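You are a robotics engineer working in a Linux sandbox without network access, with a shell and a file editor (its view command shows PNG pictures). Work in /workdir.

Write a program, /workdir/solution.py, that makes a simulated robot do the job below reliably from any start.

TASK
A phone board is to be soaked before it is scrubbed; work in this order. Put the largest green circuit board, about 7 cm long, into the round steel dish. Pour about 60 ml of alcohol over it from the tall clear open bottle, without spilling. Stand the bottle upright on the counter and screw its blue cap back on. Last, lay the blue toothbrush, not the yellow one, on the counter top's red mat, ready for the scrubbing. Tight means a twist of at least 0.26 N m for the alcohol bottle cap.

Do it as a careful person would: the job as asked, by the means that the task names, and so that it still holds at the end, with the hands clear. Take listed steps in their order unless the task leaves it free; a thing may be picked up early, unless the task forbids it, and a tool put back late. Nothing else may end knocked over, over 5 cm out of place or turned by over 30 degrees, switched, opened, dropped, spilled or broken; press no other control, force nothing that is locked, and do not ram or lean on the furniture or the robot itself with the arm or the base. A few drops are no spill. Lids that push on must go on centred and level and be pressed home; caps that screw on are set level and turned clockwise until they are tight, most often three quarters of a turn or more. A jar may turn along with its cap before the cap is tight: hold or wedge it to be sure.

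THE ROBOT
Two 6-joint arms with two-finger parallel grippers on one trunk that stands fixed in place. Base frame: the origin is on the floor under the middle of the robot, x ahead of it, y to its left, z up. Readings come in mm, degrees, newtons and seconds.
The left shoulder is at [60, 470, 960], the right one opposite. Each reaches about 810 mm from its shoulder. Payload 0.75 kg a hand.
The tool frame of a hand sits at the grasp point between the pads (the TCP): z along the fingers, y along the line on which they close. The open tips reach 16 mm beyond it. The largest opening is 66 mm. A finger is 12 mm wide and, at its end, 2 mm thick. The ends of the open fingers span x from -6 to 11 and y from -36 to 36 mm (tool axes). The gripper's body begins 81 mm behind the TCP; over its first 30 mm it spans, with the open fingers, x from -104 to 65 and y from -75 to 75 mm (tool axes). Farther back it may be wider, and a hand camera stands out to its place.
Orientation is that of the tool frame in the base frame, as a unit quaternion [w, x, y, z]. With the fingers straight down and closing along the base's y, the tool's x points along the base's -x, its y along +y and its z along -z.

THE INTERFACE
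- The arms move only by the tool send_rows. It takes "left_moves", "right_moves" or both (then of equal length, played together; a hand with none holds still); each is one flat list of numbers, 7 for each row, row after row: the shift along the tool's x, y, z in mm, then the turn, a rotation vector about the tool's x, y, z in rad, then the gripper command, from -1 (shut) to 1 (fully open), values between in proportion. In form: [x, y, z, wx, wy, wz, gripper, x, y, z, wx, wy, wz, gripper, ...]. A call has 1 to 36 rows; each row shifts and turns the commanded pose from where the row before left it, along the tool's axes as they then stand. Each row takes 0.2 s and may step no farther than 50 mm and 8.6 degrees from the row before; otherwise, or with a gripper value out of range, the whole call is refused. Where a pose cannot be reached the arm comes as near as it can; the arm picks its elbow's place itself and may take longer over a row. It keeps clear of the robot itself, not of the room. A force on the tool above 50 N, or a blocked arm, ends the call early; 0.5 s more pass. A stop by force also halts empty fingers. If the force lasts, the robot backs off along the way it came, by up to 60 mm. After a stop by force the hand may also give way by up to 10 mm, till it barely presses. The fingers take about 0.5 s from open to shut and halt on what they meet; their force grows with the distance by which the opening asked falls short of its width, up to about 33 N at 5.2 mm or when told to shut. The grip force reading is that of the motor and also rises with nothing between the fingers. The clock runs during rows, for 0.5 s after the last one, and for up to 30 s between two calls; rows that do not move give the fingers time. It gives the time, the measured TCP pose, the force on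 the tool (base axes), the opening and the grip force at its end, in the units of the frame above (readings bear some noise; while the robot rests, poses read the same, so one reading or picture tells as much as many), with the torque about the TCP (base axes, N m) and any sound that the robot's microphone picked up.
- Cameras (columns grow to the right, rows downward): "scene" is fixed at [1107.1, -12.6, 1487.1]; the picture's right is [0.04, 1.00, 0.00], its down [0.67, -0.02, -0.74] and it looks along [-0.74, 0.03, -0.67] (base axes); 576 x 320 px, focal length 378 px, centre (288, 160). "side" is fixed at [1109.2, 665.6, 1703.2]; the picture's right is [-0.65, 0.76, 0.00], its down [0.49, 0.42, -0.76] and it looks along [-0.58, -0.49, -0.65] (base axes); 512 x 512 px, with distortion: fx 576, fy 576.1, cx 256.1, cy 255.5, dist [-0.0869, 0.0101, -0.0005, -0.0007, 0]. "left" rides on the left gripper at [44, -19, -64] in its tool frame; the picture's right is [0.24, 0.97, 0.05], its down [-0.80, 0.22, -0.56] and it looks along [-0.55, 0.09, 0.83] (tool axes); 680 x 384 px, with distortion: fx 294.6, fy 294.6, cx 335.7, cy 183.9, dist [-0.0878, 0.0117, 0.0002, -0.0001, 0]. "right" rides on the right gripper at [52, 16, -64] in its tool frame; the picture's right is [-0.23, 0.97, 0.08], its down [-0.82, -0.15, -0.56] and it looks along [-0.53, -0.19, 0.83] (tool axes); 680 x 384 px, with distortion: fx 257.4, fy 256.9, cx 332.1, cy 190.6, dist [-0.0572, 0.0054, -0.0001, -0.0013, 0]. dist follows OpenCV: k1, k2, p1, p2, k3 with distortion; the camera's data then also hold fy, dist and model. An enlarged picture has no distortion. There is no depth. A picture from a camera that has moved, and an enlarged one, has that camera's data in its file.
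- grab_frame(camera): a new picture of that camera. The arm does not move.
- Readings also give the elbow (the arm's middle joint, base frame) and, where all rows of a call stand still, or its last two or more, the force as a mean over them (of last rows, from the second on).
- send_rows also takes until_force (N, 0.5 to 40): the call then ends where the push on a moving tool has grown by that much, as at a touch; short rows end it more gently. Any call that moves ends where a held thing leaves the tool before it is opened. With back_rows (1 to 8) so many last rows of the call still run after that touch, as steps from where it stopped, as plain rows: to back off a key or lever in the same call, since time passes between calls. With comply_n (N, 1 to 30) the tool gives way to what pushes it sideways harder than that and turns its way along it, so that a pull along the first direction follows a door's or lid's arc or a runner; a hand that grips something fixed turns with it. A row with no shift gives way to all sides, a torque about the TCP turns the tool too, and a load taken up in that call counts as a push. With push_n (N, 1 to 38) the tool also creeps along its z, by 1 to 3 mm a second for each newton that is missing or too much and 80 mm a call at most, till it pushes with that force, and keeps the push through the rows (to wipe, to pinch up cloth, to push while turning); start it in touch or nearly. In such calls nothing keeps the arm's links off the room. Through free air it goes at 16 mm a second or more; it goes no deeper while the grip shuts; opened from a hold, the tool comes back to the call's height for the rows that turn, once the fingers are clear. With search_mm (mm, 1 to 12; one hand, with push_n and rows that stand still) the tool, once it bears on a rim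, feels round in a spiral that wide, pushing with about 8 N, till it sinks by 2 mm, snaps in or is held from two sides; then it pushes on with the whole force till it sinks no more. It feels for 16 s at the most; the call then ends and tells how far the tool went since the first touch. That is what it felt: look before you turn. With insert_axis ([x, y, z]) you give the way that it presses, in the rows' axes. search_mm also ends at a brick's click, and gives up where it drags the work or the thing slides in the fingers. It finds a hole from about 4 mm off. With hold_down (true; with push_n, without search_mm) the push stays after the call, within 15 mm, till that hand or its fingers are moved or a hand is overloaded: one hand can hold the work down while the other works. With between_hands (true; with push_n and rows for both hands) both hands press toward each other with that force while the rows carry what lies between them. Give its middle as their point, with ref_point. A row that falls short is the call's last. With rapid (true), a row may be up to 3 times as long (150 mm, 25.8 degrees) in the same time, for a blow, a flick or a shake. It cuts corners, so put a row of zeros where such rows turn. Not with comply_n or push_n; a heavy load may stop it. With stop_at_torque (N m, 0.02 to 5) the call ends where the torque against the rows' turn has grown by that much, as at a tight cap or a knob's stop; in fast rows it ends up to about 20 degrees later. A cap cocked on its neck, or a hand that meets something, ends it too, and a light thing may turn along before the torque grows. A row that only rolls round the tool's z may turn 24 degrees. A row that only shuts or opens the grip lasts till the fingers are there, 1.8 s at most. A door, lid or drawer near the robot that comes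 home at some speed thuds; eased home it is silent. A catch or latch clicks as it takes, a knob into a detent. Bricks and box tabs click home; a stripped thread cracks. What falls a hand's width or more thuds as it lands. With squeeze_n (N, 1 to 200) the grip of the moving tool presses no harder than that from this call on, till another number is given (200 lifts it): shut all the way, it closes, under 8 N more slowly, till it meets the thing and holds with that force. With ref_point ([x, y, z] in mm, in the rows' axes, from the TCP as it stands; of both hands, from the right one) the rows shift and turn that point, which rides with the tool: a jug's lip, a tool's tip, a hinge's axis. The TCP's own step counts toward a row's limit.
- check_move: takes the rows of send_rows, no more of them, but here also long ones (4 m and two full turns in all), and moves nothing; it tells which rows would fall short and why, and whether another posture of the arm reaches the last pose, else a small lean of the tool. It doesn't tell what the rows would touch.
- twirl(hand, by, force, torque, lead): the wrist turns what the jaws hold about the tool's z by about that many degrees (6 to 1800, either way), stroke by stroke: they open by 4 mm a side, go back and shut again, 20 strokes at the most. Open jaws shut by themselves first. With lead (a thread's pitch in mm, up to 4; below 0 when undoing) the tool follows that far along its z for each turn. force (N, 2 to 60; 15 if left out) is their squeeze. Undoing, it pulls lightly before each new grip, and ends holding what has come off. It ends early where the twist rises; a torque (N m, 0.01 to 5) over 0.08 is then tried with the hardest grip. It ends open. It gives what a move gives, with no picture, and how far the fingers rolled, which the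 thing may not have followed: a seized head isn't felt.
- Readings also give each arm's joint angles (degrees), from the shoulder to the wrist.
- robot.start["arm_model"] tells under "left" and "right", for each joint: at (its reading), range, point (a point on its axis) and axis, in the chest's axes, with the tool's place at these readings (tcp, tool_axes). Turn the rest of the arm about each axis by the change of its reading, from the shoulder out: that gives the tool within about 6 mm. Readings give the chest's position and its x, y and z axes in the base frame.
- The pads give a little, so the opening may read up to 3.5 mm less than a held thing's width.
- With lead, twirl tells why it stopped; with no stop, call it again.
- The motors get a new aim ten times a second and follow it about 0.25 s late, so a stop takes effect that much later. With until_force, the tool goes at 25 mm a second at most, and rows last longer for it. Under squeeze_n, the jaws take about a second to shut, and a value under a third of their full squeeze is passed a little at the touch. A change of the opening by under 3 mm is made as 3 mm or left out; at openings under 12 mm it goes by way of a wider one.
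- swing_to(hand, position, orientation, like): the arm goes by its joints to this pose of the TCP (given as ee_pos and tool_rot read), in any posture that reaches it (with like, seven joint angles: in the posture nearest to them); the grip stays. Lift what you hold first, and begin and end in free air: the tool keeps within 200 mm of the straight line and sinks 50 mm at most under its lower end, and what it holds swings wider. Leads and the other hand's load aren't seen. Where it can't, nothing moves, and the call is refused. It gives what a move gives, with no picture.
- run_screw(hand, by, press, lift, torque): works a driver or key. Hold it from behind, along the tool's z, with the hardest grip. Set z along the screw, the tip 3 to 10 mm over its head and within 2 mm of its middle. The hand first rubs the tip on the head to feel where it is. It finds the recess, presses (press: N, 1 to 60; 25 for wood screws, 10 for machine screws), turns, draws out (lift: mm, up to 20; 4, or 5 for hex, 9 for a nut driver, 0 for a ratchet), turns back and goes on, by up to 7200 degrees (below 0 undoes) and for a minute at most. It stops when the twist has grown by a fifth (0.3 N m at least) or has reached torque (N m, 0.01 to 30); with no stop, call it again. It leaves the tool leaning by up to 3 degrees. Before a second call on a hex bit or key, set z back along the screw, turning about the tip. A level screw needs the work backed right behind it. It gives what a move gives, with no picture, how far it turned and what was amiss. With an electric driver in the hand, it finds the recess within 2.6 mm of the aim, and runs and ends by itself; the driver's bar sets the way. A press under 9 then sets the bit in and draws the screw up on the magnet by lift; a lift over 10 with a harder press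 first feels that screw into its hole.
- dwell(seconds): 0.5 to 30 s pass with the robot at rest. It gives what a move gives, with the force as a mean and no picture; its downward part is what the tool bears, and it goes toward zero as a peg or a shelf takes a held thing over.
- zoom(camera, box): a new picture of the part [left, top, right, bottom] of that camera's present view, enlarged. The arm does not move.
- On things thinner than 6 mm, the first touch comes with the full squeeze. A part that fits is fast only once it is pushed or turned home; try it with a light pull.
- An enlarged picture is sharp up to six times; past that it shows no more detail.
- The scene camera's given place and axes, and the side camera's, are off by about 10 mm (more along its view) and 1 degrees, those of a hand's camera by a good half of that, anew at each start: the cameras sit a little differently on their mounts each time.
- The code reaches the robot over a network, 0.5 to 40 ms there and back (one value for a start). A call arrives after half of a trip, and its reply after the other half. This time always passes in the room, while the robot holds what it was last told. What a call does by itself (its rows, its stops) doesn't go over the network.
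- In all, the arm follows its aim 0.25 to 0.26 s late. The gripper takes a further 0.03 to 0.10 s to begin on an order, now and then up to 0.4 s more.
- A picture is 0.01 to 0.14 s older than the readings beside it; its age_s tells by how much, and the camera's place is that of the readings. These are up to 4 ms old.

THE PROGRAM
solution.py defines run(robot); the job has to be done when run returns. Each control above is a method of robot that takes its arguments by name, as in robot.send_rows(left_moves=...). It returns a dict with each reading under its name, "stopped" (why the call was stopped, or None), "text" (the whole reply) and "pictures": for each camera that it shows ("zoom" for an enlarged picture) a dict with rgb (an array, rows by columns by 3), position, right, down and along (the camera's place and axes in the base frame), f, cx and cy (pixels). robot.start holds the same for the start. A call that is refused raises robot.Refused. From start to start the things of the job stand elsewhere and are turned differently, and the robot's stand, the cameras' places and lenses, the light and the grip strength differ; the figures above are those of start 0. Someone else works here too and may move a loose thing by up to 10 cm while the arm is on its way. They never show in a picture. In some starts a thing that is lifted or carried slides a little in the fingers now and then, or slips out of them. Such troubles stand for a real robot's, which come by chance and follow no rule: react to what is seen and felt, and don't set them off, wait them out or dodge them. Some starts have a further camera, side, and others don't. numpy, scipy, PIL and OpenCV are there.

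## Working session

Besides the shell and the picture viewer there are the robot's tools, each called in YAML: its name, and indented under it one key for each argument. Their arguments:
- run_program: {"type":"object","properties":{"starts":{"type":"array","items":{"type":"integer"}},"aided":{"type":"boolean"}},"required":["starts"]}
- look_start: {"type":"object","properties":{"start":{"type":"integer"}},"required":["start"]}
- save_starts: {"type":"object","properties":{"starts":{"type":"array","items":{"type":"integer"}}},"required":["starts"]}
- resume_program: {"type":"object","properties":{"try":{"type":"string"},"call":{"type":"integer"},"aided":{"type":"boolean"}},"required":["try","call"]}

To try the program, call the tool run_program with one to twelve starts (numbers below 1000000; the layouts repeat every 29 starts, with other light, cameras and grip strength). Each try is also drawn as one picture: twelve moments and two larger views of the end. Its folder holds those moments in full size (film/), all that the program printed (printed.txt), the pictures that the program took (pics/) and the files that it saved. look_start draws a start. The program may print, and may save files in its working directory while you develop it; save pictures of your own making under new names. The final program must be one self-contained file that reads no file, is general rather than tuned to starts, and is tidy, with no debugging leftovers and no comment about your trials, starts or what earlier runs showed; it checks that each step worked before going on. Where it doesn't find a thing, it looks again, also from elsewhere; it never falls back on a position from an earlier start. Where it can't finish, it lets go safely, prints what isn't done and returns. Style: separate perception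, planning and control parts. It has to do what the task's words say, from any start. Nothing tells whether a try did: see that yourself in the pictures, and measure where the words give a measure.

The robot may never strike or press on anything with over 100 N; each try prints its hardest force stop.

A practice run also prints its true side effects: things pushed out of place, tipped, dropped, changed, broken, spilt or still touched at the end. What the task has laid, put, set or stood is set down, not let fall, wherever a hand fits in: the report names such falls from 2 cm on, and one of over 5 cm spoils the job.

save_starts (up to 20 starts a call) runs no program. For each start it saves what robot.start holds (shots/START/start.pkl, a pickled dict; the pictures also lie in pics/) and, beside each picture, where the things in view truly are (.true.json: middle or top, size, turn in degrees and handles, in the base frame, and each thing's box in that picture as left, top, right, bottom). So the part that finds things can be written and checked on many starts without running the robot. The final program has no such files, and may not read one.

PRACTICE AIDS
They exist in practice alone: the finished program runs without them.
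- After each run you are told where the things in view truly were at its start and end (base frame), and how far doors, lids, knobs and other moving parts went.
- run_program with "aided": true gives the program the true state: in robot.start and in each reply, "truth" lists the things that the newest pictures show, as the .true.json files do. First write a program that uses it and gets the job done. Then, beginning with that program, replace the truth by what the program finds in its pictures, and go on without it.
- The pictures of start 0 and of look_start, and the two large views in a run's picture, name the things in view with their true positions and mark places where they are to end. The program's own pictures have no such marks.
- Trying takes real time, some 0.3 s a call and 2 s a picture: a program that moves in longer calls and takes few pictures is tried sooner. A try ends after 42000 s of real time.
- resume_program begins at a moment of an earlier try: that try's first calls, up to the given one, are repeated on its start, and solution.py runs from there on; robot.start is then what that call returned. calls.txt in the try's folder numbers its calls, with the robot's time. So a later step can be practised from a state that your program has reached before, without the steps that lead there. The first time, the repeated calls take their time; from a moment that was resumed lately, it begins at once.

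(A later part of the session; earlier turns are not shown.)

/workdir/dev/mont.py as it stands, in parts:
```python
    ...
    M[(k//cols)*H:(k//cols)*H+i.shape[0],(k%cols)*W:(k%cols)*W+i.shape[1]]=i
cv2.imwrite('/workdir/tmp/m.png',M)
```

run_program:
  starts: [549,550,551,552,553,554,555,556,557,558]

```text
start 549: the program ran to its end; ended at 425 s after 230 calls; force stops 0; side effects: none; picture: runs/062_start549/film.png
truly, at the start (base frame, mm): donor board middle [388.0, 137.0, 773.0], turned -46.0 degrees; steel wash dish middle [350.0, -42.0, 792.0], turned -150.0 degrees; alcohol bottle middle [497.0, -183.0, 845.0], turned 105.0 degrees; repair counter top [666.0, 72.0, 771.0], turned 90.0 degrees; old toothbrush middle [393.0, -363.0, 778.0], turned -115.0 degrees; red heat mat top [612.0, -173.0, 773.0], turned 92.0 degrees; alcohol bottle cap middle [385.0, -220.0, 779.0], turned 94.0 degrees; dispenser dish middle [638.0, -400.0, 869.0], slid to -0.0 (shut 0.0, open 5.0); alcohol dispenser middle [638.0, -400.0, 816.0], turned 64.0 degrees; hot-air station plug middle [626.0, -488.0, 804.0], turned 90.0 degrees; black glue cap middle [585.0, 64.0, 782.0], turned -90.0 degrees; black glue tube middle [585.0, 26.0, 777.0], turned -90.0 degrees; flux tub lid middle [671.0, -324.0, 801.0], turned 90.0 degrees; flux tub middle [671.0, -324.0, 787.0], turned 90.0 degrees; clear glue cap middle [620.0, 64.0, 782.0], turned -90.0 degrees; clear glue tube middle [620.0, 25.0, 777.0], turned -90.0 degrees
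truly, at the end (base frame, mm): donor board middle [358.0, -43.0, 777.0], turned 51.0 degrees; steel wash dish middle [350.0, -42.0, 792.0], turned -150.0 degrees; alcohol bottle middle [456.0, -95.0, 845.0], turned 161.0 degrees; repair counter top [666.0, 72.0, 771.0], turned 90.0 degrees; old toothbrush middle [607.0, -175.0, 780.0], turned -87.0 degrees; red heat mat top [610.0, -173.0, 773.0], turned 93.0 degrees; alcohol bottle cap middle [456.0, -95.0, 914.0], turned -3.0 degrees; dispenser dish middle [638.0, -400.0, 869.0], slid to -0.0 (shut 0.0, open 5.0); UV lamp plug middle [622.0, 419.0, 804.0], turned 90.0 degrees; cell charger plug middle [622.0, 331.0, 804.0], turned 90.0 degrees; hot-air station plug middle [626.0, -488.0, 804.0], turned 90.0 degrees; alcohol dispenser middle [638.0, -400.0, 816.0], turned 64.0 degrees; screen warmer plug middle [622.0, 242.0, 804.0], turned 90.0 degrees; flux tub lid middle [671.0, -324.0, 801.0], turned 90.0 degrees; sponge middle [603.0, -595.0, 787.0]
truly, parts that move: dispenser dish slides from 0 (shut) to 5 (open) mm: -0 at the start, -0 to -0 on the way, -0 at the end; earpiece drawer slides from 0 (shut) to 90 (open) mm: 0 at the start, 0 to 0 on the way, 0 at the end; motor drawer slides from 0 (shut) to 90 (open) mm: 0 at the start, 0 to 0 on the way, 0 at the end
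Poured 62 ml.
Done.

start 550: the program ran to its end; ended at 484 s after 253 calls; force stops 0; side effects: none; picture: runs/062_start550/film.png
truly, at the start (base frame, mm): donor board middle [378.0, 241.0, 787.0], turned 43.0 degrees; steel wash dish middle [362.0, -23.0, 807.0], turned -21.0 degrees; alcohol bottle middle [395.0, -160.0, 860.0], turned -57.0 degrees; repair counter top [639.0, 24.0, 786.0], turned 86.0 degrees; old toothbrush middle [364.0, -445.0, 793.0], turned -156.0 degrees; red heat mat top [565.0, -212.0, 787.0], turned 85.0 degrees; alcohol bottle cap middle [342.0, -246.0, 794.0], turned 77.0 degrees; black glue cap middle [557.0, 27.0, 798.0], turned -94.0 degrees; black glue tube middle [554.0, -16.0, 793.0], turned -94.0 degrees; clear glue cap middle [592.0, 24.0, 798.0], turned -94.0 degrees; clear glue tube middle [589.0, -19.0, 793.0], turned -94.0 degrees; hex screwdriver middle [634.0, -1.0, 840.0], turned 86.0 degrees; dispenser dish middle [580.0, -448.0, 884.0], slid to -0.0 (shut 0.0, open 5.0); star screwdriver middle [630.0, -44.0, 840.0], turned 86.0 degrees; tripoint screwdriver middle [635.0, -21.0, 840.0], turned 86.0 degrees; cross screwdriver middle [629.0, -68.0, 840.0], turned 86.0 degrees
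truly, at the end (base frame, mm): donor board middle [370.0, -26.0, 791.0], turned 39.0 degrees; steel wash dish middle [363.0, -22.0, 807.0], turned -21.0 degrees; alcohol bottle middle [318.0, -130.0, 860.0], turned -48.0 degrees; repair counter top [639.0, 24.0, 786.0], turned 86.0 degrees; old toothbrush middle [563.0, -214.0, 795.0], turned 86.0 degrees; red heat mat top [568.0, -212.0, 787.0], turned 85.0 degrees; alcohol bottle cap middle [318.0, -130.0, 929.0], turned -37.0 degrees; dispenser dish middle [580.0, -448.0, 884.0], slid to -0.0 (shut 0.0, open 5.0); earpiece drawer middle [647.0, 464.0, 949.0], slid to 0.0 (shut 0.0, open 90.0); hot-air station plug middle [556.0, -531.0, 818.0], turned 86.0 degrees; motor drawer middle [647.0, 464.0, 900.0], slid to 0.0 (shut 0.0, open 90.0); alcohol dispenser middle [580.0, -448.0, 831.0], turned 109.0 degrees; ringer drawer middle [654.0, 545.0, 949.0], slid to 0.0 (shut 0.0, open 90.0); UV lamp plug middle [621.0, 373.0, 818.0], turned 86.0 degrees; cell charger plug middle [614.0, 285.0, 818.0], turned 86.0 degrees; flux tub lid middle [611.0, -371.0, 816.0], turned 78.0 degrees
truly, parts that move: dispenser dish slides from 0 (shut) to 5 (open) mm: -0 at the start, -0 to -0 on the way, -0 at the end; earpiece drawer slides from 0 (shut) to 90 (open) mm: 0 at the start, 0 to 0 on the way, 0 at the end; motor drawer slides from 0 (shut) to 90 (open) mm: 0 at the start, 0 to 0 on the way, 0 at the end; ringer drawer slides from 0 (shut) to 90 (open) mm: 0 at the start, 0 to 0 on the way, 0 at the end; usb drawer slides from 0 (shut) to 90 (open) mm: 0 at the start, 0 to 0 on the way, 0 at the end; shield drawer slides from 0 (shut) to 90 (open) mm: 0 at the start, 0 to 0 on the way, 0 at the end; memory drawer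 slides from 0 (shut) to 90 (open) mm: 0 at the start, 0 to 0 on the way, 0 at the end; sim tray drawer slides from 0 (shut) to 90 (open) mm: 0 at the start, 0 to 0 on the way, 0 at the end
Trouble: the left hand missed the board.
Trouble: the board isn't where it was.
Poured 59 ml.
Done.

start 551: the program ran to its end; ended at 446 s after 243 calls; force stops 0; side effects: none; picture: runs/062_start551/film.png
truly, at the start (base frame, mm): donor board middle [444.0, 333.0, 784.0], turned -119.0 degrees; steel wash dish middle [511.0, -4.0, 803.0], turned 31.0 degrees; alcohol bottle middle [395.0, -82.0, 856.0], turned 21.0 degrees; repair counter top [699.0, 156.0, 782.0], turned 94.0 degrees; old toothbrush middle [413.0, -293.0, 789.0], turned -108.0 degrees; red heat mat top [659.0, -93.0, 784.0], turned 96.0 degrees; alcohol bottle cap middle [436.0, -152.0, 790.0], turned 58.0 degrees; dispenser dish middle [697.0, -317.0, 881.0], slid to -0.0 (shut 0.0, open 5.0); black glue cap middle [618.0, 144.0, 794.0], turned -86.0 degrees; black glue tube middle [621.0, 104.0, 789.0], turned -86.0 degrees; alcohol dispenser middle [697.0, -317.0, 827.0], turned 113.0 degrees; clear glue cap middle [653.0, 146.0, 794.0], turned -86.0 degrees; clear glue tube middle [656.0, 106.0, 789.0], turned -86.0 degrees; hex screwdriver middle [698.0, 127.0, 831.0], turned 94.0 degrees; tripoint screwdriver middle [702.0, 109.0, 831.0], turned 94.0 degrees; cross screwdriver middle [702.0, 66.0, 831.0], turned 94.0 degrees
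truly, at the end (base frame, mm): donor board middle [511.0, 5.0, 788.0], turned 159.0 degrees; steel wash dish middle [511.0, -4.0, 803.0], turned 31.0 degrees; alcohol bottle middle [408.0, -40.0, 856.0], turned -1.0 degrees; repair counter top [699.0, 156.0, 782.0], turned 94.0 degrees; old toothbrush middle [659.0, -95.0, 791.0], turned -86.0 degrees; red heat mat top [658.0, -93.0, 784.0], turned 96.0 degrees; earpiece drawer middle [645.0, 593.0, 946.0], slid to -0.0 (shut 0.0, open 90.0); cell charger plug middle [638.0, 411.0, 815.0], turned 94.0 degrees; alcohol bottle cap middle [408.0, -40.0, 926.0], turned -69.0 degrees; UV lamp plug middle [632.0, 499.0, 815.0], turned 94.0 degrees; screen warmer plug middle [644.0, 322.0, 815.0], turned 94.0 degrees; motor drawer middle [645.0, 593.0, 897.0], slid to 0.0 (shut 0.0, open 90.0); dispenser dish middle [697.0, -317.0, 881.0], slid to -0.0 (shut 0.0, open 5.0); shield drawer middle [645.0, 593.0, 848.0], slid to 0.0 (shut 0.0, open 90.0); hot-air station plug middle [696.0, -405.0, 815.0], turned 94.0 degrees; sponge middle [659.0, -500.0, 799.0]
truly, parts that move: dispenser dish slides from 0 (shut) to 5 (open) mm: -0 at the start, -0 to -0 on the way, -0 at the end; earpiece drawer slides from 0 (shut) to 90 (open) mm: -0 at the start, -0 to -0 on the way, -0 at the end; motor drawer slides from 0 (shut) to 90 (open) mm: 0 at the start, 0 to 0 on the way, 0 at the end; shield drawer slides from 0 (shut) to 90 (open) mm: 0 at the start, 0 to 0 on the way, 0 at the end; sprung contact pins slides from 0 (shut) to 3 (open) mm: -0 at the start, -0 to -0 on the way, -0 at the end; sim tray drawer slides from 0 (shut) to 90 (open) mm: 0 at the start, 0 to 0 on the way, 0 at the end
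Poured 59 ml.
Trouble: the brush isn't where it was.
Done.

start 552: the program ran to its end; ended at 446 s after 230 calls; force stops 0; side effects: none; picture: runs/062_start552/film.png
truly, at the start (base frame, mm): donor board middle [438.0, 235.0, 785.0], turned 117.0 degrees; steel wash dish middle [388.0, 133.0, 804.0], turned 37.0 degrees; alcohol bottle middle [375.0, -55.0, 857.0], turned 100.0 degrees; repair counter top [637.0, 100.0, 783.0], turned 85.0 degrees; old toothbrush middle [435.0, -432.0, 790.0], turned -89.0 degrees; red heat mat top [553.0, -133.0, 785.0], turned 86.0 degrees; alcohol bottle cap middle [333.0, -186.0, 791.0], turned 134.0 degrees; dispenser dish middle [562.0, -358.0, 881.0], slid to -0.0 (shut 0.0, open 5.0); black glue cap middle [556.0, 103.0, 795.0], turned -95.0 degrees; alcohol dispenser middle [562.0, -358.0, 828.0], turned 112.0 degrees; black glue tube middle [552.0, 60.0, 790.0], turned -95.0 degrees; flux tub lid middle [605.0, -294.0, 813.0], turned 97.0 degrees; clear glue cap middle [590.0, 100.0, 795.0], turned -95.0 degrees; flux tub middle [605.0, -294.0, 799.0], turned 97.0 degrees; hex screwdriver middle [632.0, 73.0, 834.0], turned 85.0 degrees; clear glue tube middle [587.0, 57.0, 790.0], turned -95.0 degrees
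truly, at the end (base frame, mm): donor board middle [391.0, 36.0, 789.0], turned -60.0 degrees; steel wash dish middle [397.0, 42.0, 804.0], turned 37.0 degrees; alcohol bottle middle [321.0, -59.0, 857.0], turned 121.0 degrees; repair counter top [637.0, 100.0, 783.0], turned 85.0 degrees; old toothbrush middle [550.0, -131.0, 792.0], turned 86.0 degrees; red heat mat top [553.0, -133.0, 785.0], turned 86.0 degrees; dispenser dish middle [562.0, -358.0, 881.0], slid to -0.0 (shut 0.0, open 5.0); hot-air station plug middle [547.0, -454.0, 816.0], turned 85.0 degrees; alcohol dispenser middle [562.0, -358.0, 828.0], turned 112.0 degrees; sponge middle [500.0, -547.0, 799.0]; cell charger plug middle [616.0, 361.0, 816.0], turned 85.0 degrees; alcohol bottle cap middle [321.0, -59.0, 926.0], turned 21.0 degrees; UV lamp plug middle [624.0, 449.0, 816.0], turned 85.0 degrees; screen warmer plug middle [608.0, 272.0, 816.0], turned 85.0 degrees; flux tub lid middle [605.0, -294.0, 813.0], turned 97.0 degrees; flux tub middle [605.0, -294.0, 799.0], turned 97.0 degrees
truly, parts that move: dispenser dish slides from 0 (shut) to 5 (open) mm: -0 at the start, -0 to -0 on the way, -0 at the end
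Trouble: the dish isn't where it was.
Poured 60 ml.
Done.

start 553: the program ran to its end; ended at 418 s after 224 calls; force stops 0; side effects: none; picture: runs/062_start553/film.png
truly, at the start (base frame, mm): donor board middle [347.0, 354.0, 779.0], turned 123.0 degrees; steel wash dish middle [450.0, 104.0, 799.0], turned 74.0 degrees; alcohol bottle middle [417.0, -85.0, 851.0], turned -177.0 degrees; repair counter top [646.0, 172.0, 778.0], turned 94.0 degrees; old toothbrush middle [467.0, -425.0, 785.0], turned -110.0 degrees; red heat mat top [611.0, -74.0, 779.0], turned 94.0 degrees; alcohol bottle cap middle [401.0, -155.0, 785.0], turned 63.0 degrees; black glue cap middle [565.0, 160.0, 789.0], turned -86.0 degrees; black glue tube middle [568.0, 119.0, 784.0], turned -86.0 degrees; clear glue cap middle [600.0, 162.0, 789.0], turned -86.0 degrees; clear glue tube middle [603.0, 122.0, 784.0], turned -86.0 degrees; hex screwdriver middle [645.0, 144.0, 828.0], turned 94.0 degrees; tripoint screwdriver middle [649.0, 126.0, 828.0], turned 94.0 degrees; screen warmer plug middle [589.0, 337.0, 810.0], turned 94.0 degrees; star screwdriver middle [651.0, 103.0, 828.0], turned 94.0 degrees; cross screwdriver middle [650.0, 82.0, 828.0], turned 94.0 degrees
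truly, at the end (base frame, mm): donor board middle [456.0, 109.0, 783.0], turned 119.0 degrees; steel wash dish middle [450.0, 104.0, 799.0], turned 74.0 degrees; alcohol bottle middle [368.0, -42.0, 851.0], turned -170.0 degrees; repair counter top [646.0, 172.0, 778.0], turned 94.0 degrees; old toothbrush middle [606.0, -74.0, 787.0], turned -85.0 degrees; red heat mat top [611.0, -74.0, 779.0], turned 94.0 degrees; earpiece drawer middle [588.0, 608.0, 941.0], slid to 0.0 (shut 0.0, open 90.0); cell charger plug middle [583.0, 426.0, 810.0], turned 94.0 degrees; screen warmer plug middle [589.0, 337.0, 810.0], turned 94.0 degrees; UV lamp plug middle [576.0, 514.0, 810.0], turned 94.0 degrees; motor drawer middle [588.0, 608.0, 892.0], slid to 0.0 (shut 0.0, open 90.0); dispenser dish middle [644.0, -293.0, 876.0], slid to -0.0 (shut 0.0, open 5.0); alcohol bottle cap middle [368.0, -42.0, 921.0], turned -79.0 degrees; sponge middle [587.0, -502.0, 794.0]; ringer drawer middle [582.0, 689.0, 941.0], slid to 0.0 (shut 0.0, open 90.0); shield drawer middle [588.0, 608.0, 843.0], slid to 0.0 (shut 0.0, open 90.0)
truly, parts that move: earpiece drawer slides from 0 (shut) to 90 (open) mm: 0 at the start, 0 to 0 on the way, 0 at the end; motor drawer slides from 0 (shut) to 90 (open) mm: 0 at the start, 0 to 0 on the way, 0 at the end; dispenser dish slides from 0 (shut) to 5 (open) mm: -0 at the start, -0 to -0 on the way, -0 at the end; ringer drawer slides from 0 (shut) to 90 (open) mm: 0 at the start, 0 to 0 on the way, 0 at the end; shield drawer slides from 0 (shut) to 90 (open) mm: 0 at the start, 0 to 0 on the way, 0 at the end; usb drawer slides from 0 (shut) to 90 (open) mm: 0 at the start, 0 to 0 on the way, 0 at the end; sim tray drawer slides from 0 (shut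) to 90 (open) mm: 0 at the start, 0 to 0 on the way, 0 at the end
Poured 56 ml.
Done.

start 554: the program ran to its end; ended at 443 s after 230 calls; force stops 0; side effects: none; picture: runs/062_start554/film.png
truly, at the start (base frame, mm): donor board middle [277.0, 267.0, 776.0], turned 163.0 degrees; steel wash dish middle [344.0, 123.0, 795.0], turned 56.0 degrees; alcohol bottle middle [479.0, -58.0, 848.0], turned 166.0 degrees; repair counter top [616.0, 217.0, 774.0], turned 96.0 degrees; old toothbrush middle [425.0, -191.0, 781.0], turned -153.0 degrees; red heat mat top [584.0, -32.0, 775.0], turned 99.0 degrees; alcohol bottle cap middle [358.0, -105.0, 782.0], turned 149.0 degrees; black glue cap middle [535.0, 201.0, 785.0], turned -84.0 degrees; black glue tube middle [539.0, 162.0, 780.0], turned -84.0 degrees; hex screwdriver middle [616.0, 191.0, 828.0], turned 96.0 degrees; star screwdriver middle [620.0, 148.0, 828.0], turned 96.0 degrees; tripoint screwdriver middle [620.0, 172.0, 828.0], turned 96.0 degrees; cross screwdriver middle [622.0, 124.0, 828.0], turned 96.0 degrees; clear glue cap middle [570.0, 205.0, 785.0], turned -84.0 degrees; clear glue tube middle [574.0, 166.0, 780.0], turned -84.0 degrees; screen warmer plug middle [555.0, 381.0, 806.0], turned 96.0 degrees
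truly, at the end (base frame, mm): donor board middle [346.0, 129.0, 779.0], turned 159.0 degrees; steel wash dish middle [341.0, 123.0, 795.0], turned 55.0 degrees; alcohol bottle middle [387.0, -13.0, 848.0], turned -173.0 degrees; repair counter top [616.0, 217.0, 774.0], turned 96.0 degrees; old toothbrush middle [581.0, -28.0, 783.0], turned -81.0 degrees; red heat mat top [584.0, -32.0, 775.0], turned 99.0 degrees; screen warmer plug middle [555.0, 381.0, 806.0], turned 96.0 degrees; cell charger plug middle [546.0, 469.0, 806.0], turned 96.0 degrees; UV lamp plug middle [537.0, 557.0, 806.0], turned 96.0 degrees; sponge middle [565.0, -466.0, 790.0]; dispenser dish middle [636.0, -257.0, 872.0], slid to -0.0 (shut 0.0, open 5.0); hot-air station plug middle [633.0, -344.0, 806.0], turned 96.0 degrees; cell charger cord middle [619.0, 489.0, 794.0]; black glue cap middle [535.0, 201.0, 785.0], turned -84.0 degrees; hex screwdriver middle [616.0, 191.0, 828.0], turned 96.0 degrees; alcohol bottle cap middle [387.0, -13.0, 917.0], turned 59.0 degrees
truly, parts that move: dispenser dish slides from 0 (shut) to 5 (open) mm: -0 at the start, -0 to -0 on the way, -0 at the end; sprung contact pins slides from 0 (shut) to 3 (open) mm: -0 at the start, -0 to -0 on the way, -0 at the end
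Trouble: the board isn't where it was.
Poured 61 ml.
Done.

start 555: the program ran to its end; ended at 426 s after 229 calls; force stops 0; side effects: none; picture: runs/062_start555/film.png
truly, at the start (base frame, mm): donor board middle [450.0, 180.0, 784.0], turned -161.0 degrees; steel wash dish middle [454.0, 6.0, 803.0], turned 53.0 degrees; alcohol bottle middle [373.0, -103.0, 856.0], turned -159.0 degrees; repair counter top [681.0, 102.0, 782.0], turned 85.0 degrees; old toothbrush middle [487.0, -399.0, 789.0], turned -115.0 degrees; red heat mat top [604.0, -133.0, 784.0], turned 86.0 degrees; alcohol bottle cap middle [389.0, -180.0, 790.0], turned 41.0 degrees; black glue cap middle [599.0, 107.0, 795.0], turned -95.0 degrees; black glue tube middle [596.0, 62.0, 790.0], turned -95.0 degrees; clear glue cap middle [634.0, 104.0, 795.0], turned -95.0 degrees; clear glue tube middle [630.0, 59.0, 790.0], turned -95.0 degrees; star screwdriver middle [672.0, 33.0, 839.0], turned 85.0 degrees; dispenser dish middle [609.0, -361.0, 881.0], slid to -0.0 (shut 0.0, open 5.0); hex screwdriver middle [676.0, 78.0, 839.0], turned 85.0 degrees; cross screwdriver middle [670.0, 8.0, 838.0], turned 85.0 degrees; tripoint screwdriver middle [677.0, 57.0, 838.0], turned 85.0 degrees
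truly, at the end (base frame, mm): donor board middle [453.0, 14.0, 788.0], turned 169.0 degrees; steel wash dish middle [453.0, 6.0, 803.0], turned 53.0 degrees; alcohol bottle middle [364.0, -73.0, 856.0], turned -162.0 degrees; repair counter top [681.0, 102.0, 782.0], turned 85.0 degrees; old toothbrush middle [602.0, -133.0, 791.0], turned -94.0 degrees; red heat mat top [604.0, -133.0, 784.0], turned 86.0 degrees; dispenser dish middle [609.0, -361.0, 881.0], slid to -0.0 (shut 0.0, open 5.0); hot-air station plug middle [595.0, -453.0, 815.0], turned 85.0 degrees; alcohol bottle cap middle [364.0, -73.0, 926.0], turned -77.0 degrees; sponge middle [525.0, -554.0, 799.0]; alcohol dispenser middle [609.0, -361.0, 827.0], turned 126.0 degrees; cell charger plug middle [658.0, 363.0, 815.0], turned 85.0 degrees; UV lamp plug middle [665.0, 451.0, 815.0], turned 85.0 degrees; screen warmer plug middle [650.0, 274.0, 815.0], turned 85.0 degrees; flux tub lid middle [653.0, -293.0, 812.0], turned 85.0 degrees; flux tub middle [653.0, -293.0, 798.0], turned 85.0 degrees
truly, parts that move: dispenser dish slides from 0 (shut) to 5 (open) mm: -0 at the start, -0 to -0 on the way, -0 at the end
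Poured 59 ml.
Done.

start 556: the program ran to its end; ended at 439 s after 241 calls; force stops 0; side effects: none; picture: runs/062_start556/film.png
truly, at the start (base frame, mm): donor board middle [453.0, 247.0, 775.0], turned 62.0 degrees; steel wash dish middle [458.0, -1.0, 794.0], turned -87.0 degrees; alcohol bottle middle [445.0, -113.0, 847.0], turned 131.0 degrees; repair counter top [706.0, 26.0, 773.0], turned 86.0 degrees; old toothbrush middle [562.0, -422.0, 780.0], turned -87.0 degrees; red heat mat top [638.0, -213.0, 775.0], turned 86.0 degrees; alcohol bottle cap middle [419.0, -258.0, 781.0], turned 118.0 degrees
truly, at the end (base frame, mm): donor board middle [463.0, 2.0, 779.0], turned 100.0 degrees; steel wash dish middle [458.0, -1.0, 794.0], turned -87.0 degrees; alcohol bottle middle [403.0, -141.0, 847.0], turned 133.0 degrees; repair counter top [706.0, 26.0, 773.0], turned 86.0 degrees; old toothbrush middle [634.0, -213.0, 782.0], turned -94.0 degrees; red heat mat top [638.0, -213.0, 775.0], turned 86.0 degrees; alcohol bottle cap middle [403.0, -141.0, 917.0], turned -14.0 degrees; dispenser dish middle [645.0, -447.0, 872.0], slid to -0.0 (shut 0.0, open 5.0); earpiece drawer middle [710.0, 466.0, 937.0], slid to 0.0 (shut 0.0, open 90.0); alcohol dispenser middle [645.0, -447.0, 818.0], turned 43.0 degrees; hot-air station plug middle [629.0, -530.0, 806.0], turned 86.0 degrees; motor drawer middle [710.0, 466.0, 888.0], slid to 0.0 (shut 0.0, open 90.0); ringer drawer middle [716.0, 547.0, 937.0], slid to 0.0 (shut 0.0, open 90.0); UV lamp plug middle [685.0, 374.0, 806.0], turned 86.0 degrees; cell charger plug middle [679.0, 287.0, 806.0], turned 86.0 degrees; usb drawer middle [716.0, 547.0, 888.0], slid to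 0.0 (shut 0.0, open 90.0)
truly, parts that move: earpiece drawer slides from 0 (shut) to 90 (open) mm: 0 at the start, 0 to 0 on the way, 0 at the end; motor drawer slides from 0 (shut) to 90 (open) mm: 0 at the start, 0 to 0 on the way, 0 at the end; ringer drawer slides from 0 (shut) to 90 (open) mm: 0 at the start, 0 to 0 on the way, 0 at the end; usb drawer slides from 0 (shut) to 90 (open) mm: 0 at the start, 0 to 0 on the way, 0 at the end; shield drawer slides from 0 (shut) to 90 (open) mm: 0 at the start, 0 to 0 on the way, 0 at the end; dispenser dish slides from 0 (shut) to 5 (open) mm: -0 at the start, -0 to -0 on the way, -0 at the end; sim tray drawer slides from 0 (shut) to 90 (open) mm: 0 at the start, 0 to 0 on the way, 0 at the end; memory drawer slides from 0 (shut) to 90 (open) mm: 0 at the start, 0 to 0 on the way, 0 at the end
Poured 57 ml.
Done.

start 557: the program ran to its end; ended at 433 s after 231 calls; force stops 0; side effects: none; picture: runs/062_start557/film.png
truly, at the start (base frame, mm): donor board middle [338.0, 303.0, 788.0], turned -3.0 degrees; steel wash dish middle [350.0, 53.0, 807.0], turned -69.0 degrees; alcohol bottle middle [395.0, -61.0, 860.0], turned -174.0 degrees; repair counter top [639.0, 144.0, 786.0], turned 94.0 degrees; old toothbrush middle [488.0, -214.0, 793.0], turned -56.0 degrees; red heat mat top [603.0, -102.0, 788.0], turned 94.0 degrees; alcohol bottle cap middle [392.0, -169.0, 794.0], turned 91.0 degrees; black glue cap middle [558.0, 137.0, 799.0], turned -86.0 degrees; dispenser dish middle [638.0, -330.0, 884.0], slid to -0.0 (shut 0.0, open 5.0); black glue tube middle [561.0, 92.0, 793.0], turned -86.0 degrees; cross screwdriver middle [644.0, 53.0, 838.0], turned 94.0 degrees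; toothbrush middle [664.0, -99.0, 795.0], turned 95.0 degrees; flux tub lid middle [664.0, -251.0, 816.0], turned 114.0 degrees; star screwdriver middle [644.0, 74.0, 838.0], turned 94.0 degrees; clear glue cap middle [593.0, 139.0, 799.0], turned -86.0 degrees; alcohol dispenser middle [638.0, -330.0, 831.0], turned 154.0 degrees
truly, at the end (base frame, mm): donor board middle [354.0, 44.0, 792.0], turned -12.0 degrees; steel wash dish middle [350.0, 53.0, 807.0], turned -69.0 degrees; alcohol bottle middle [412.0, -51.0, 860.0], turned -152.0 degrees; repair counter top [639.0, 144.0, 786.0], turned 94.0 degrees; old toothbrush middle [599.0, -99.0, 795.0], turned -88.0 degrees; red heat mat top [600.0, -101.0, 788.0], turned 93.0 degrees; cell charger plug middle [578.0, 399.0, 819.0], turned 94.0 degrees; UV lamp plug middle [572.0, 487.0, 819.0], turned 94.0 degrees; screen warmer plug middle [584.0, 310.0, 819.0], turned 94.0 degrees; dispenser dish middle [638.0, -330.0, 884.0], slid to -0.0 (shut 0.0, open 5.0); alcohol bottle cap middle [412.0, -51.0, 929.0], turned -16.0 degrees; hot-air station plug middle [636.0, -417.0, 819.0], turned 94.0 degrees; alcohol dispenser middle [638.0, -330.0, 831.0], turned 154.0 degrees; sponge middle [611.0, -539.0, 802.0]; cell charger cord middle [652.0, 416.0, 806.0]; flux tub lid middle [664.0, -251.0, 816.0], turned 114.0 degrees
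truly, parts that move: dispenser dish slides from 0 (shut) to 5 (open) mm: -0 at the start, -0 to -0 on the way, -0 at the end
Poured 62 ml.
Done.

start 558: the program ran to its end; ended at 428 s after 226 calls; force stops 0; side effects: none; picture: runs/062_start558/film.png
truly, at the start (base frame, mm): donor board middle [342.0, 322.0, 780.0], turned -36.0 degrees; steel wash dish middle [437.0, 199.0, 800.0], turned 137.0 degrees; alcohol bottle middle [405.0, -7.0, 852.0], turned 142.0 degrees; repair counter top [611.0, 165.0, 779.0], turned 94.0 degrees; old toothbrush middle [427.0, -358.0, 786.0], turned -56.0 degrees; red heat mat top [552.0, -79.0, 780.0], turned 93.0 degrees; alcohol bottle cap middle [362.0, -162.0, 786.0], turned 151.0 degrees; black glue cap middle [530.0, 156.0, 791.0], turned -86.0 degrees; black glue tube middle [533.0, 113.0, 786.0], turned -86.0 degrees; dispenser dish middle [610.0, -302.0, 877.0], slid to -0.0 (shut 0.0, open 5.0); hex screwdriver middle [612.0, 142.0, 833.0], turned 94.0 degrees; clear glue cap middle [565.0, 159.0, 791.0], turned -86.0 degrees; tripoint screwdriver middle [614.0, 119.0, 833.0], turned 94.0 degrees; star screwdriver middle [615.0, 95.0, 833.0], turned 94.0 degrees; screen warmer plug middle [555.0, 331.0, 811.0], turned 94.0 degrees; clear glue tube middle [567.0, 115.0, 786.0], turned -86.0 degrees
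truly, at the end (base frame, mm): donor board middle [433.0, 192.0, 784.0], turned -71.0 degrees; steel wash dish middle [437.0, 199.0, 800.0], turned 137.0 degrees; alcohol bottle middle [334.0, -44.0, 852.0], turned 136.0 degrees; repair counter top [611.0, 165.0, 779.0], turned 94.0 degrees; old toothbrush middle [549.0, -85.0, 788.0], turned -88.0 degrees; red heat mat top [552.0, -79.0, 780.0], turned 93.0 degrees; earpiece drawer middle [556.0, 601.0, 942.0], slid to 0.0 (shut 0.0, open 90.0); cell charger plug middle [549.0, 419.0, 811.0], turned 94.0 degrees; screen warmer plug middle [555.0, 331.0, 811.0], turned 94.0 degrees; UV lamp plug middle [543.0, 507.0, 811.0], turned 94.0 degrees; motor drawer middle [556.0, 601.0, 893.0], slid to 0.0 (shut 0.0, open 90.0); dispenser dish middle [610.0, -302.0, 877.0], slid to -0.0 (shut 0.0, open 5.0); sponge middle [547.0, -509.0, 795.0]; hot-air station plug middle [609.0, -397.0, 811.0], turned 94.0 degrees; ringer drawer middle [550.0, 682.0, 942.0], slid to 0.0 (shut 0.0, open 90.0); shield drawer middle [556.0, 601.0, 844.0], slid to 0.0 (shut 0.0, open 90.0)
truly, parts that move: dispenser dish slides from 0 (shut) to 5 (open) mm: -0 at the start, -0 to -0 on the way, -0 at the end; earpiece drawer slides from 0 (shut) to 90 (open) mm: 0 at the start, 0 to 0 on the way, 0 at the end; motor drawer slides from 0 (shut) to 90 (open) mm: 0 at the start, 0 to 0 on the way, 0 at the end; ringer drawer slides from 0 (shut) to 90 (open) mm: 0 at the start, 0 to 0 on the way, 0 at the end; shield drawer slides from 0 (shut) to 90 (open) mm: 0 at the start, 0 to 0 on the way, 0 at the end; sprung contact pins slides from 0 (shut) to 3 (open) mm: -0 at the start, -0 to -0 on the way, -0 at the end; sim tray drawer slides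 from 0 (shut) to 90 (open) mm: 0 at the start, 0 to 0 on the way, 0 at the end
Poured 62 ml.
Done.
```

```bash
cd /workdir && cmp solution.py runs/062_start558/solution.py && cmp solution.py tmp/final_v6.py && echo same; grep -nE "^import|^from|open\(|truth|note\(" solution.py; grep -niE "\b(trial|earlier run|start [0-9]|debug|layout)" solution.py; python - <<'E'
import glob,cv2,numpy as np
ims=[]
for s in range(549,559):
    f=sorted(glob.glob(f'/workdir/runs/062_start{s}/film/*.png'))[-1]
    im=cv2.imread(f); h,w=im.shape[:2]
    im=im[int(h*.3):,int(w*.2):int(w*.85)]; im=cv2.resize(im,(520,316),interpolation=cv2.INTER_CUBIC)
    cv2.putText(im,str(s),(4,18),0,0.6,(0,255,255),2); ims.append(im)
ims+=[np.zeros_like(ims[0])]*2
cv2.imwrite('/workdir/tmp/m.png',np.vstack([np.hstack(ims[i:i+3]) for i in range(0,12,3)]))
E
```

```text
same
10:import itertools
11:from contextlib import suppress
12:from dataclasses import dataclass, field, replace
13:from functools import cached_property, lru_cache
15:import cv2
16:import numpy as np
17:from scipy import ndimage, sparse
18:from scipy.optimize import brentq, least_squares
19:from scipy.sparse.csgraph import connected_components
20:from scipy.spatial import cKDTree
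21:from scipy.spatial.transform import Rotation
```

View /workdir/tmp/m.png

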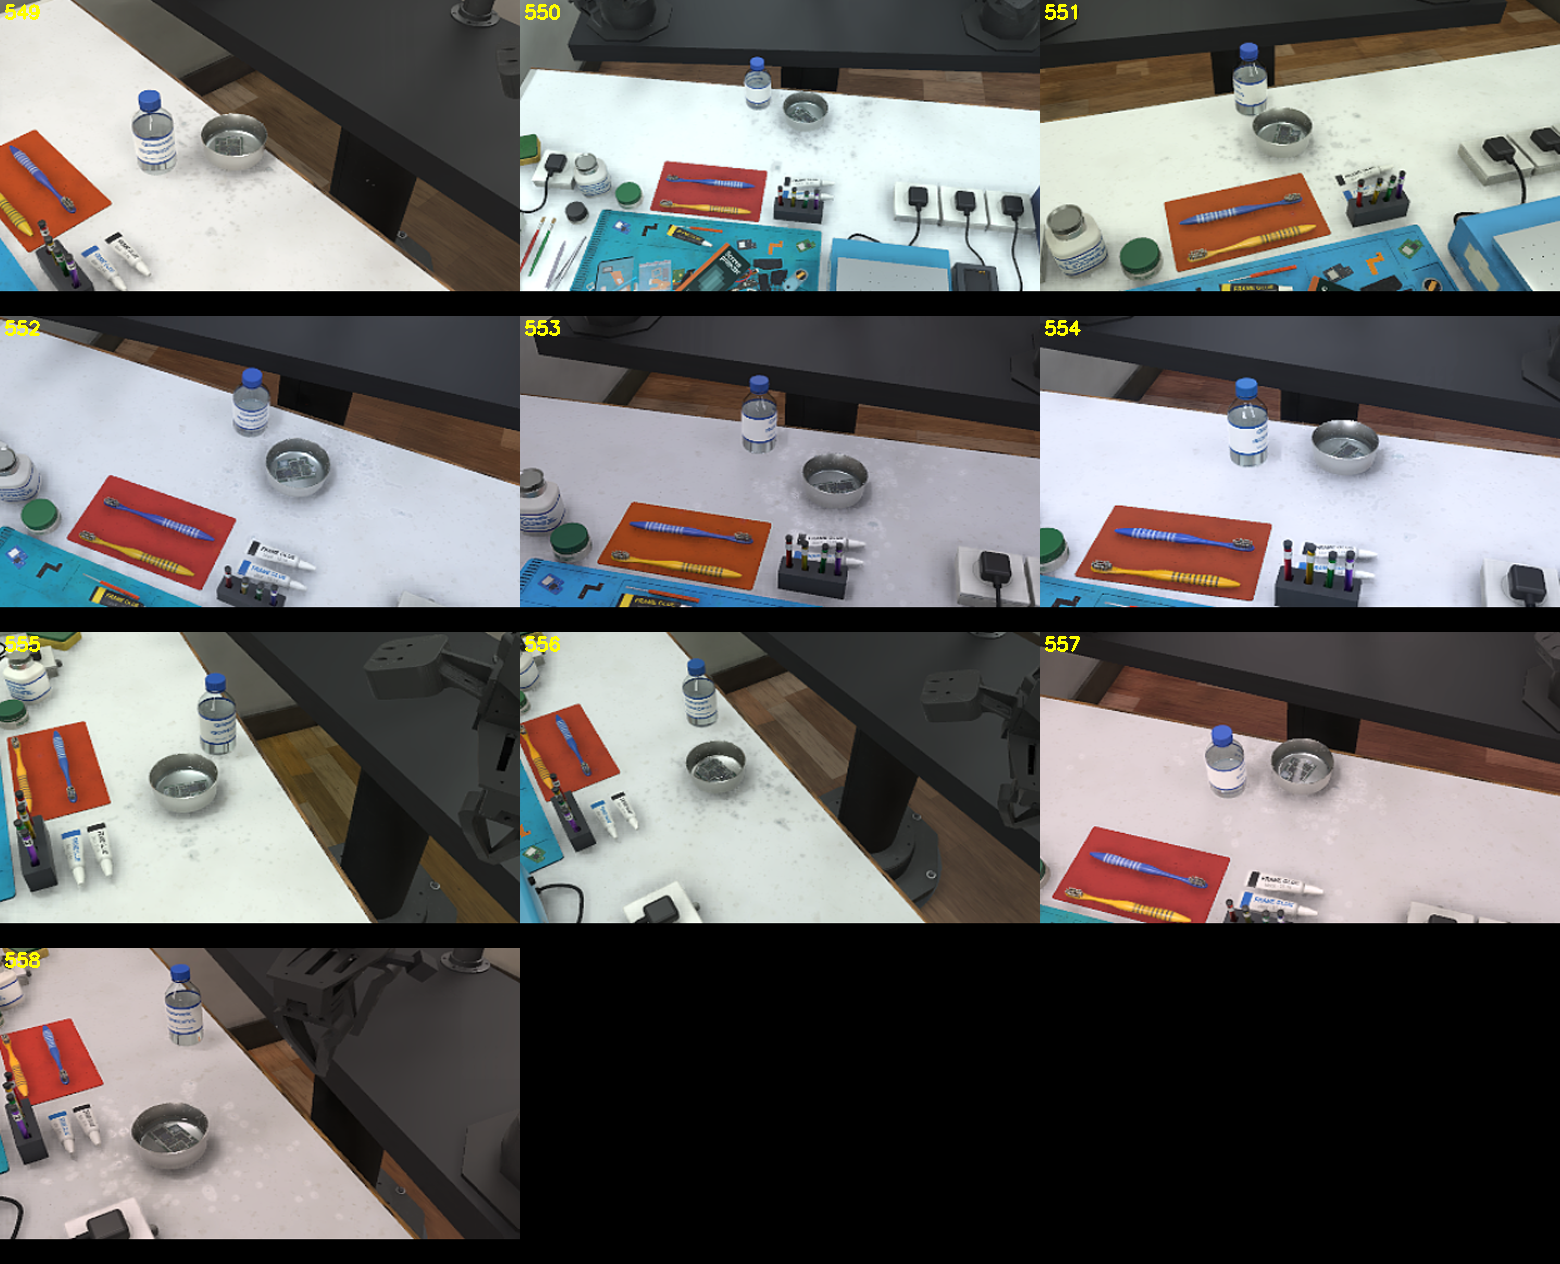

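```bash
cd /workdir && python - <<'E'
import glob,cv2,numpy as np
rows=[]
for k in (0,-1):
    ims=[]
    for s in (551,556,558):
        f=sorted(glob.glob(f'/workdir/runs/062_start{s}/film/*.png'))[k]
        im=cv2.imread(f); h,w=im.shape[:2]
        im=im[int(h*.3):,int(w*.2):int(w*.85)]; im=cv2.resize(im,(620,376),interpolation=cv2.INTER_CUBIC)
        cv2.putText(im,f'{s} '+f.split('/')[-1],(4,18),0,0.6,(0,255,255),2); ims.append(im)
    rows.append(np.hstack(ims))
cv2.imwrite('/workdir/tmp/m.png',np.vstack(rows))
E
```

```text
(no output)
```

View /workdir/tmp/m.png

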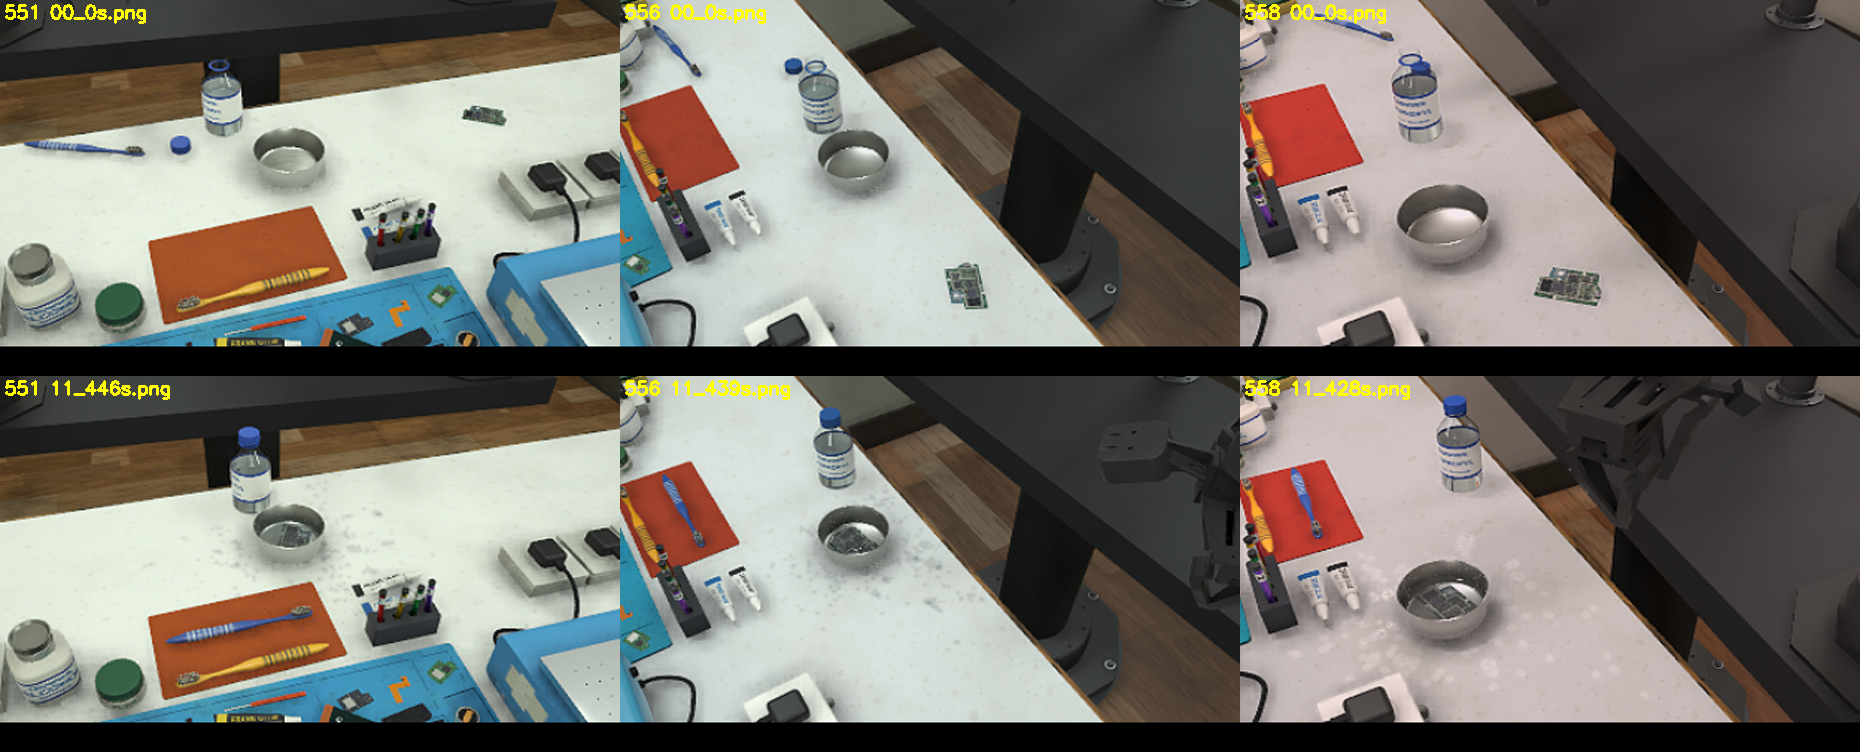

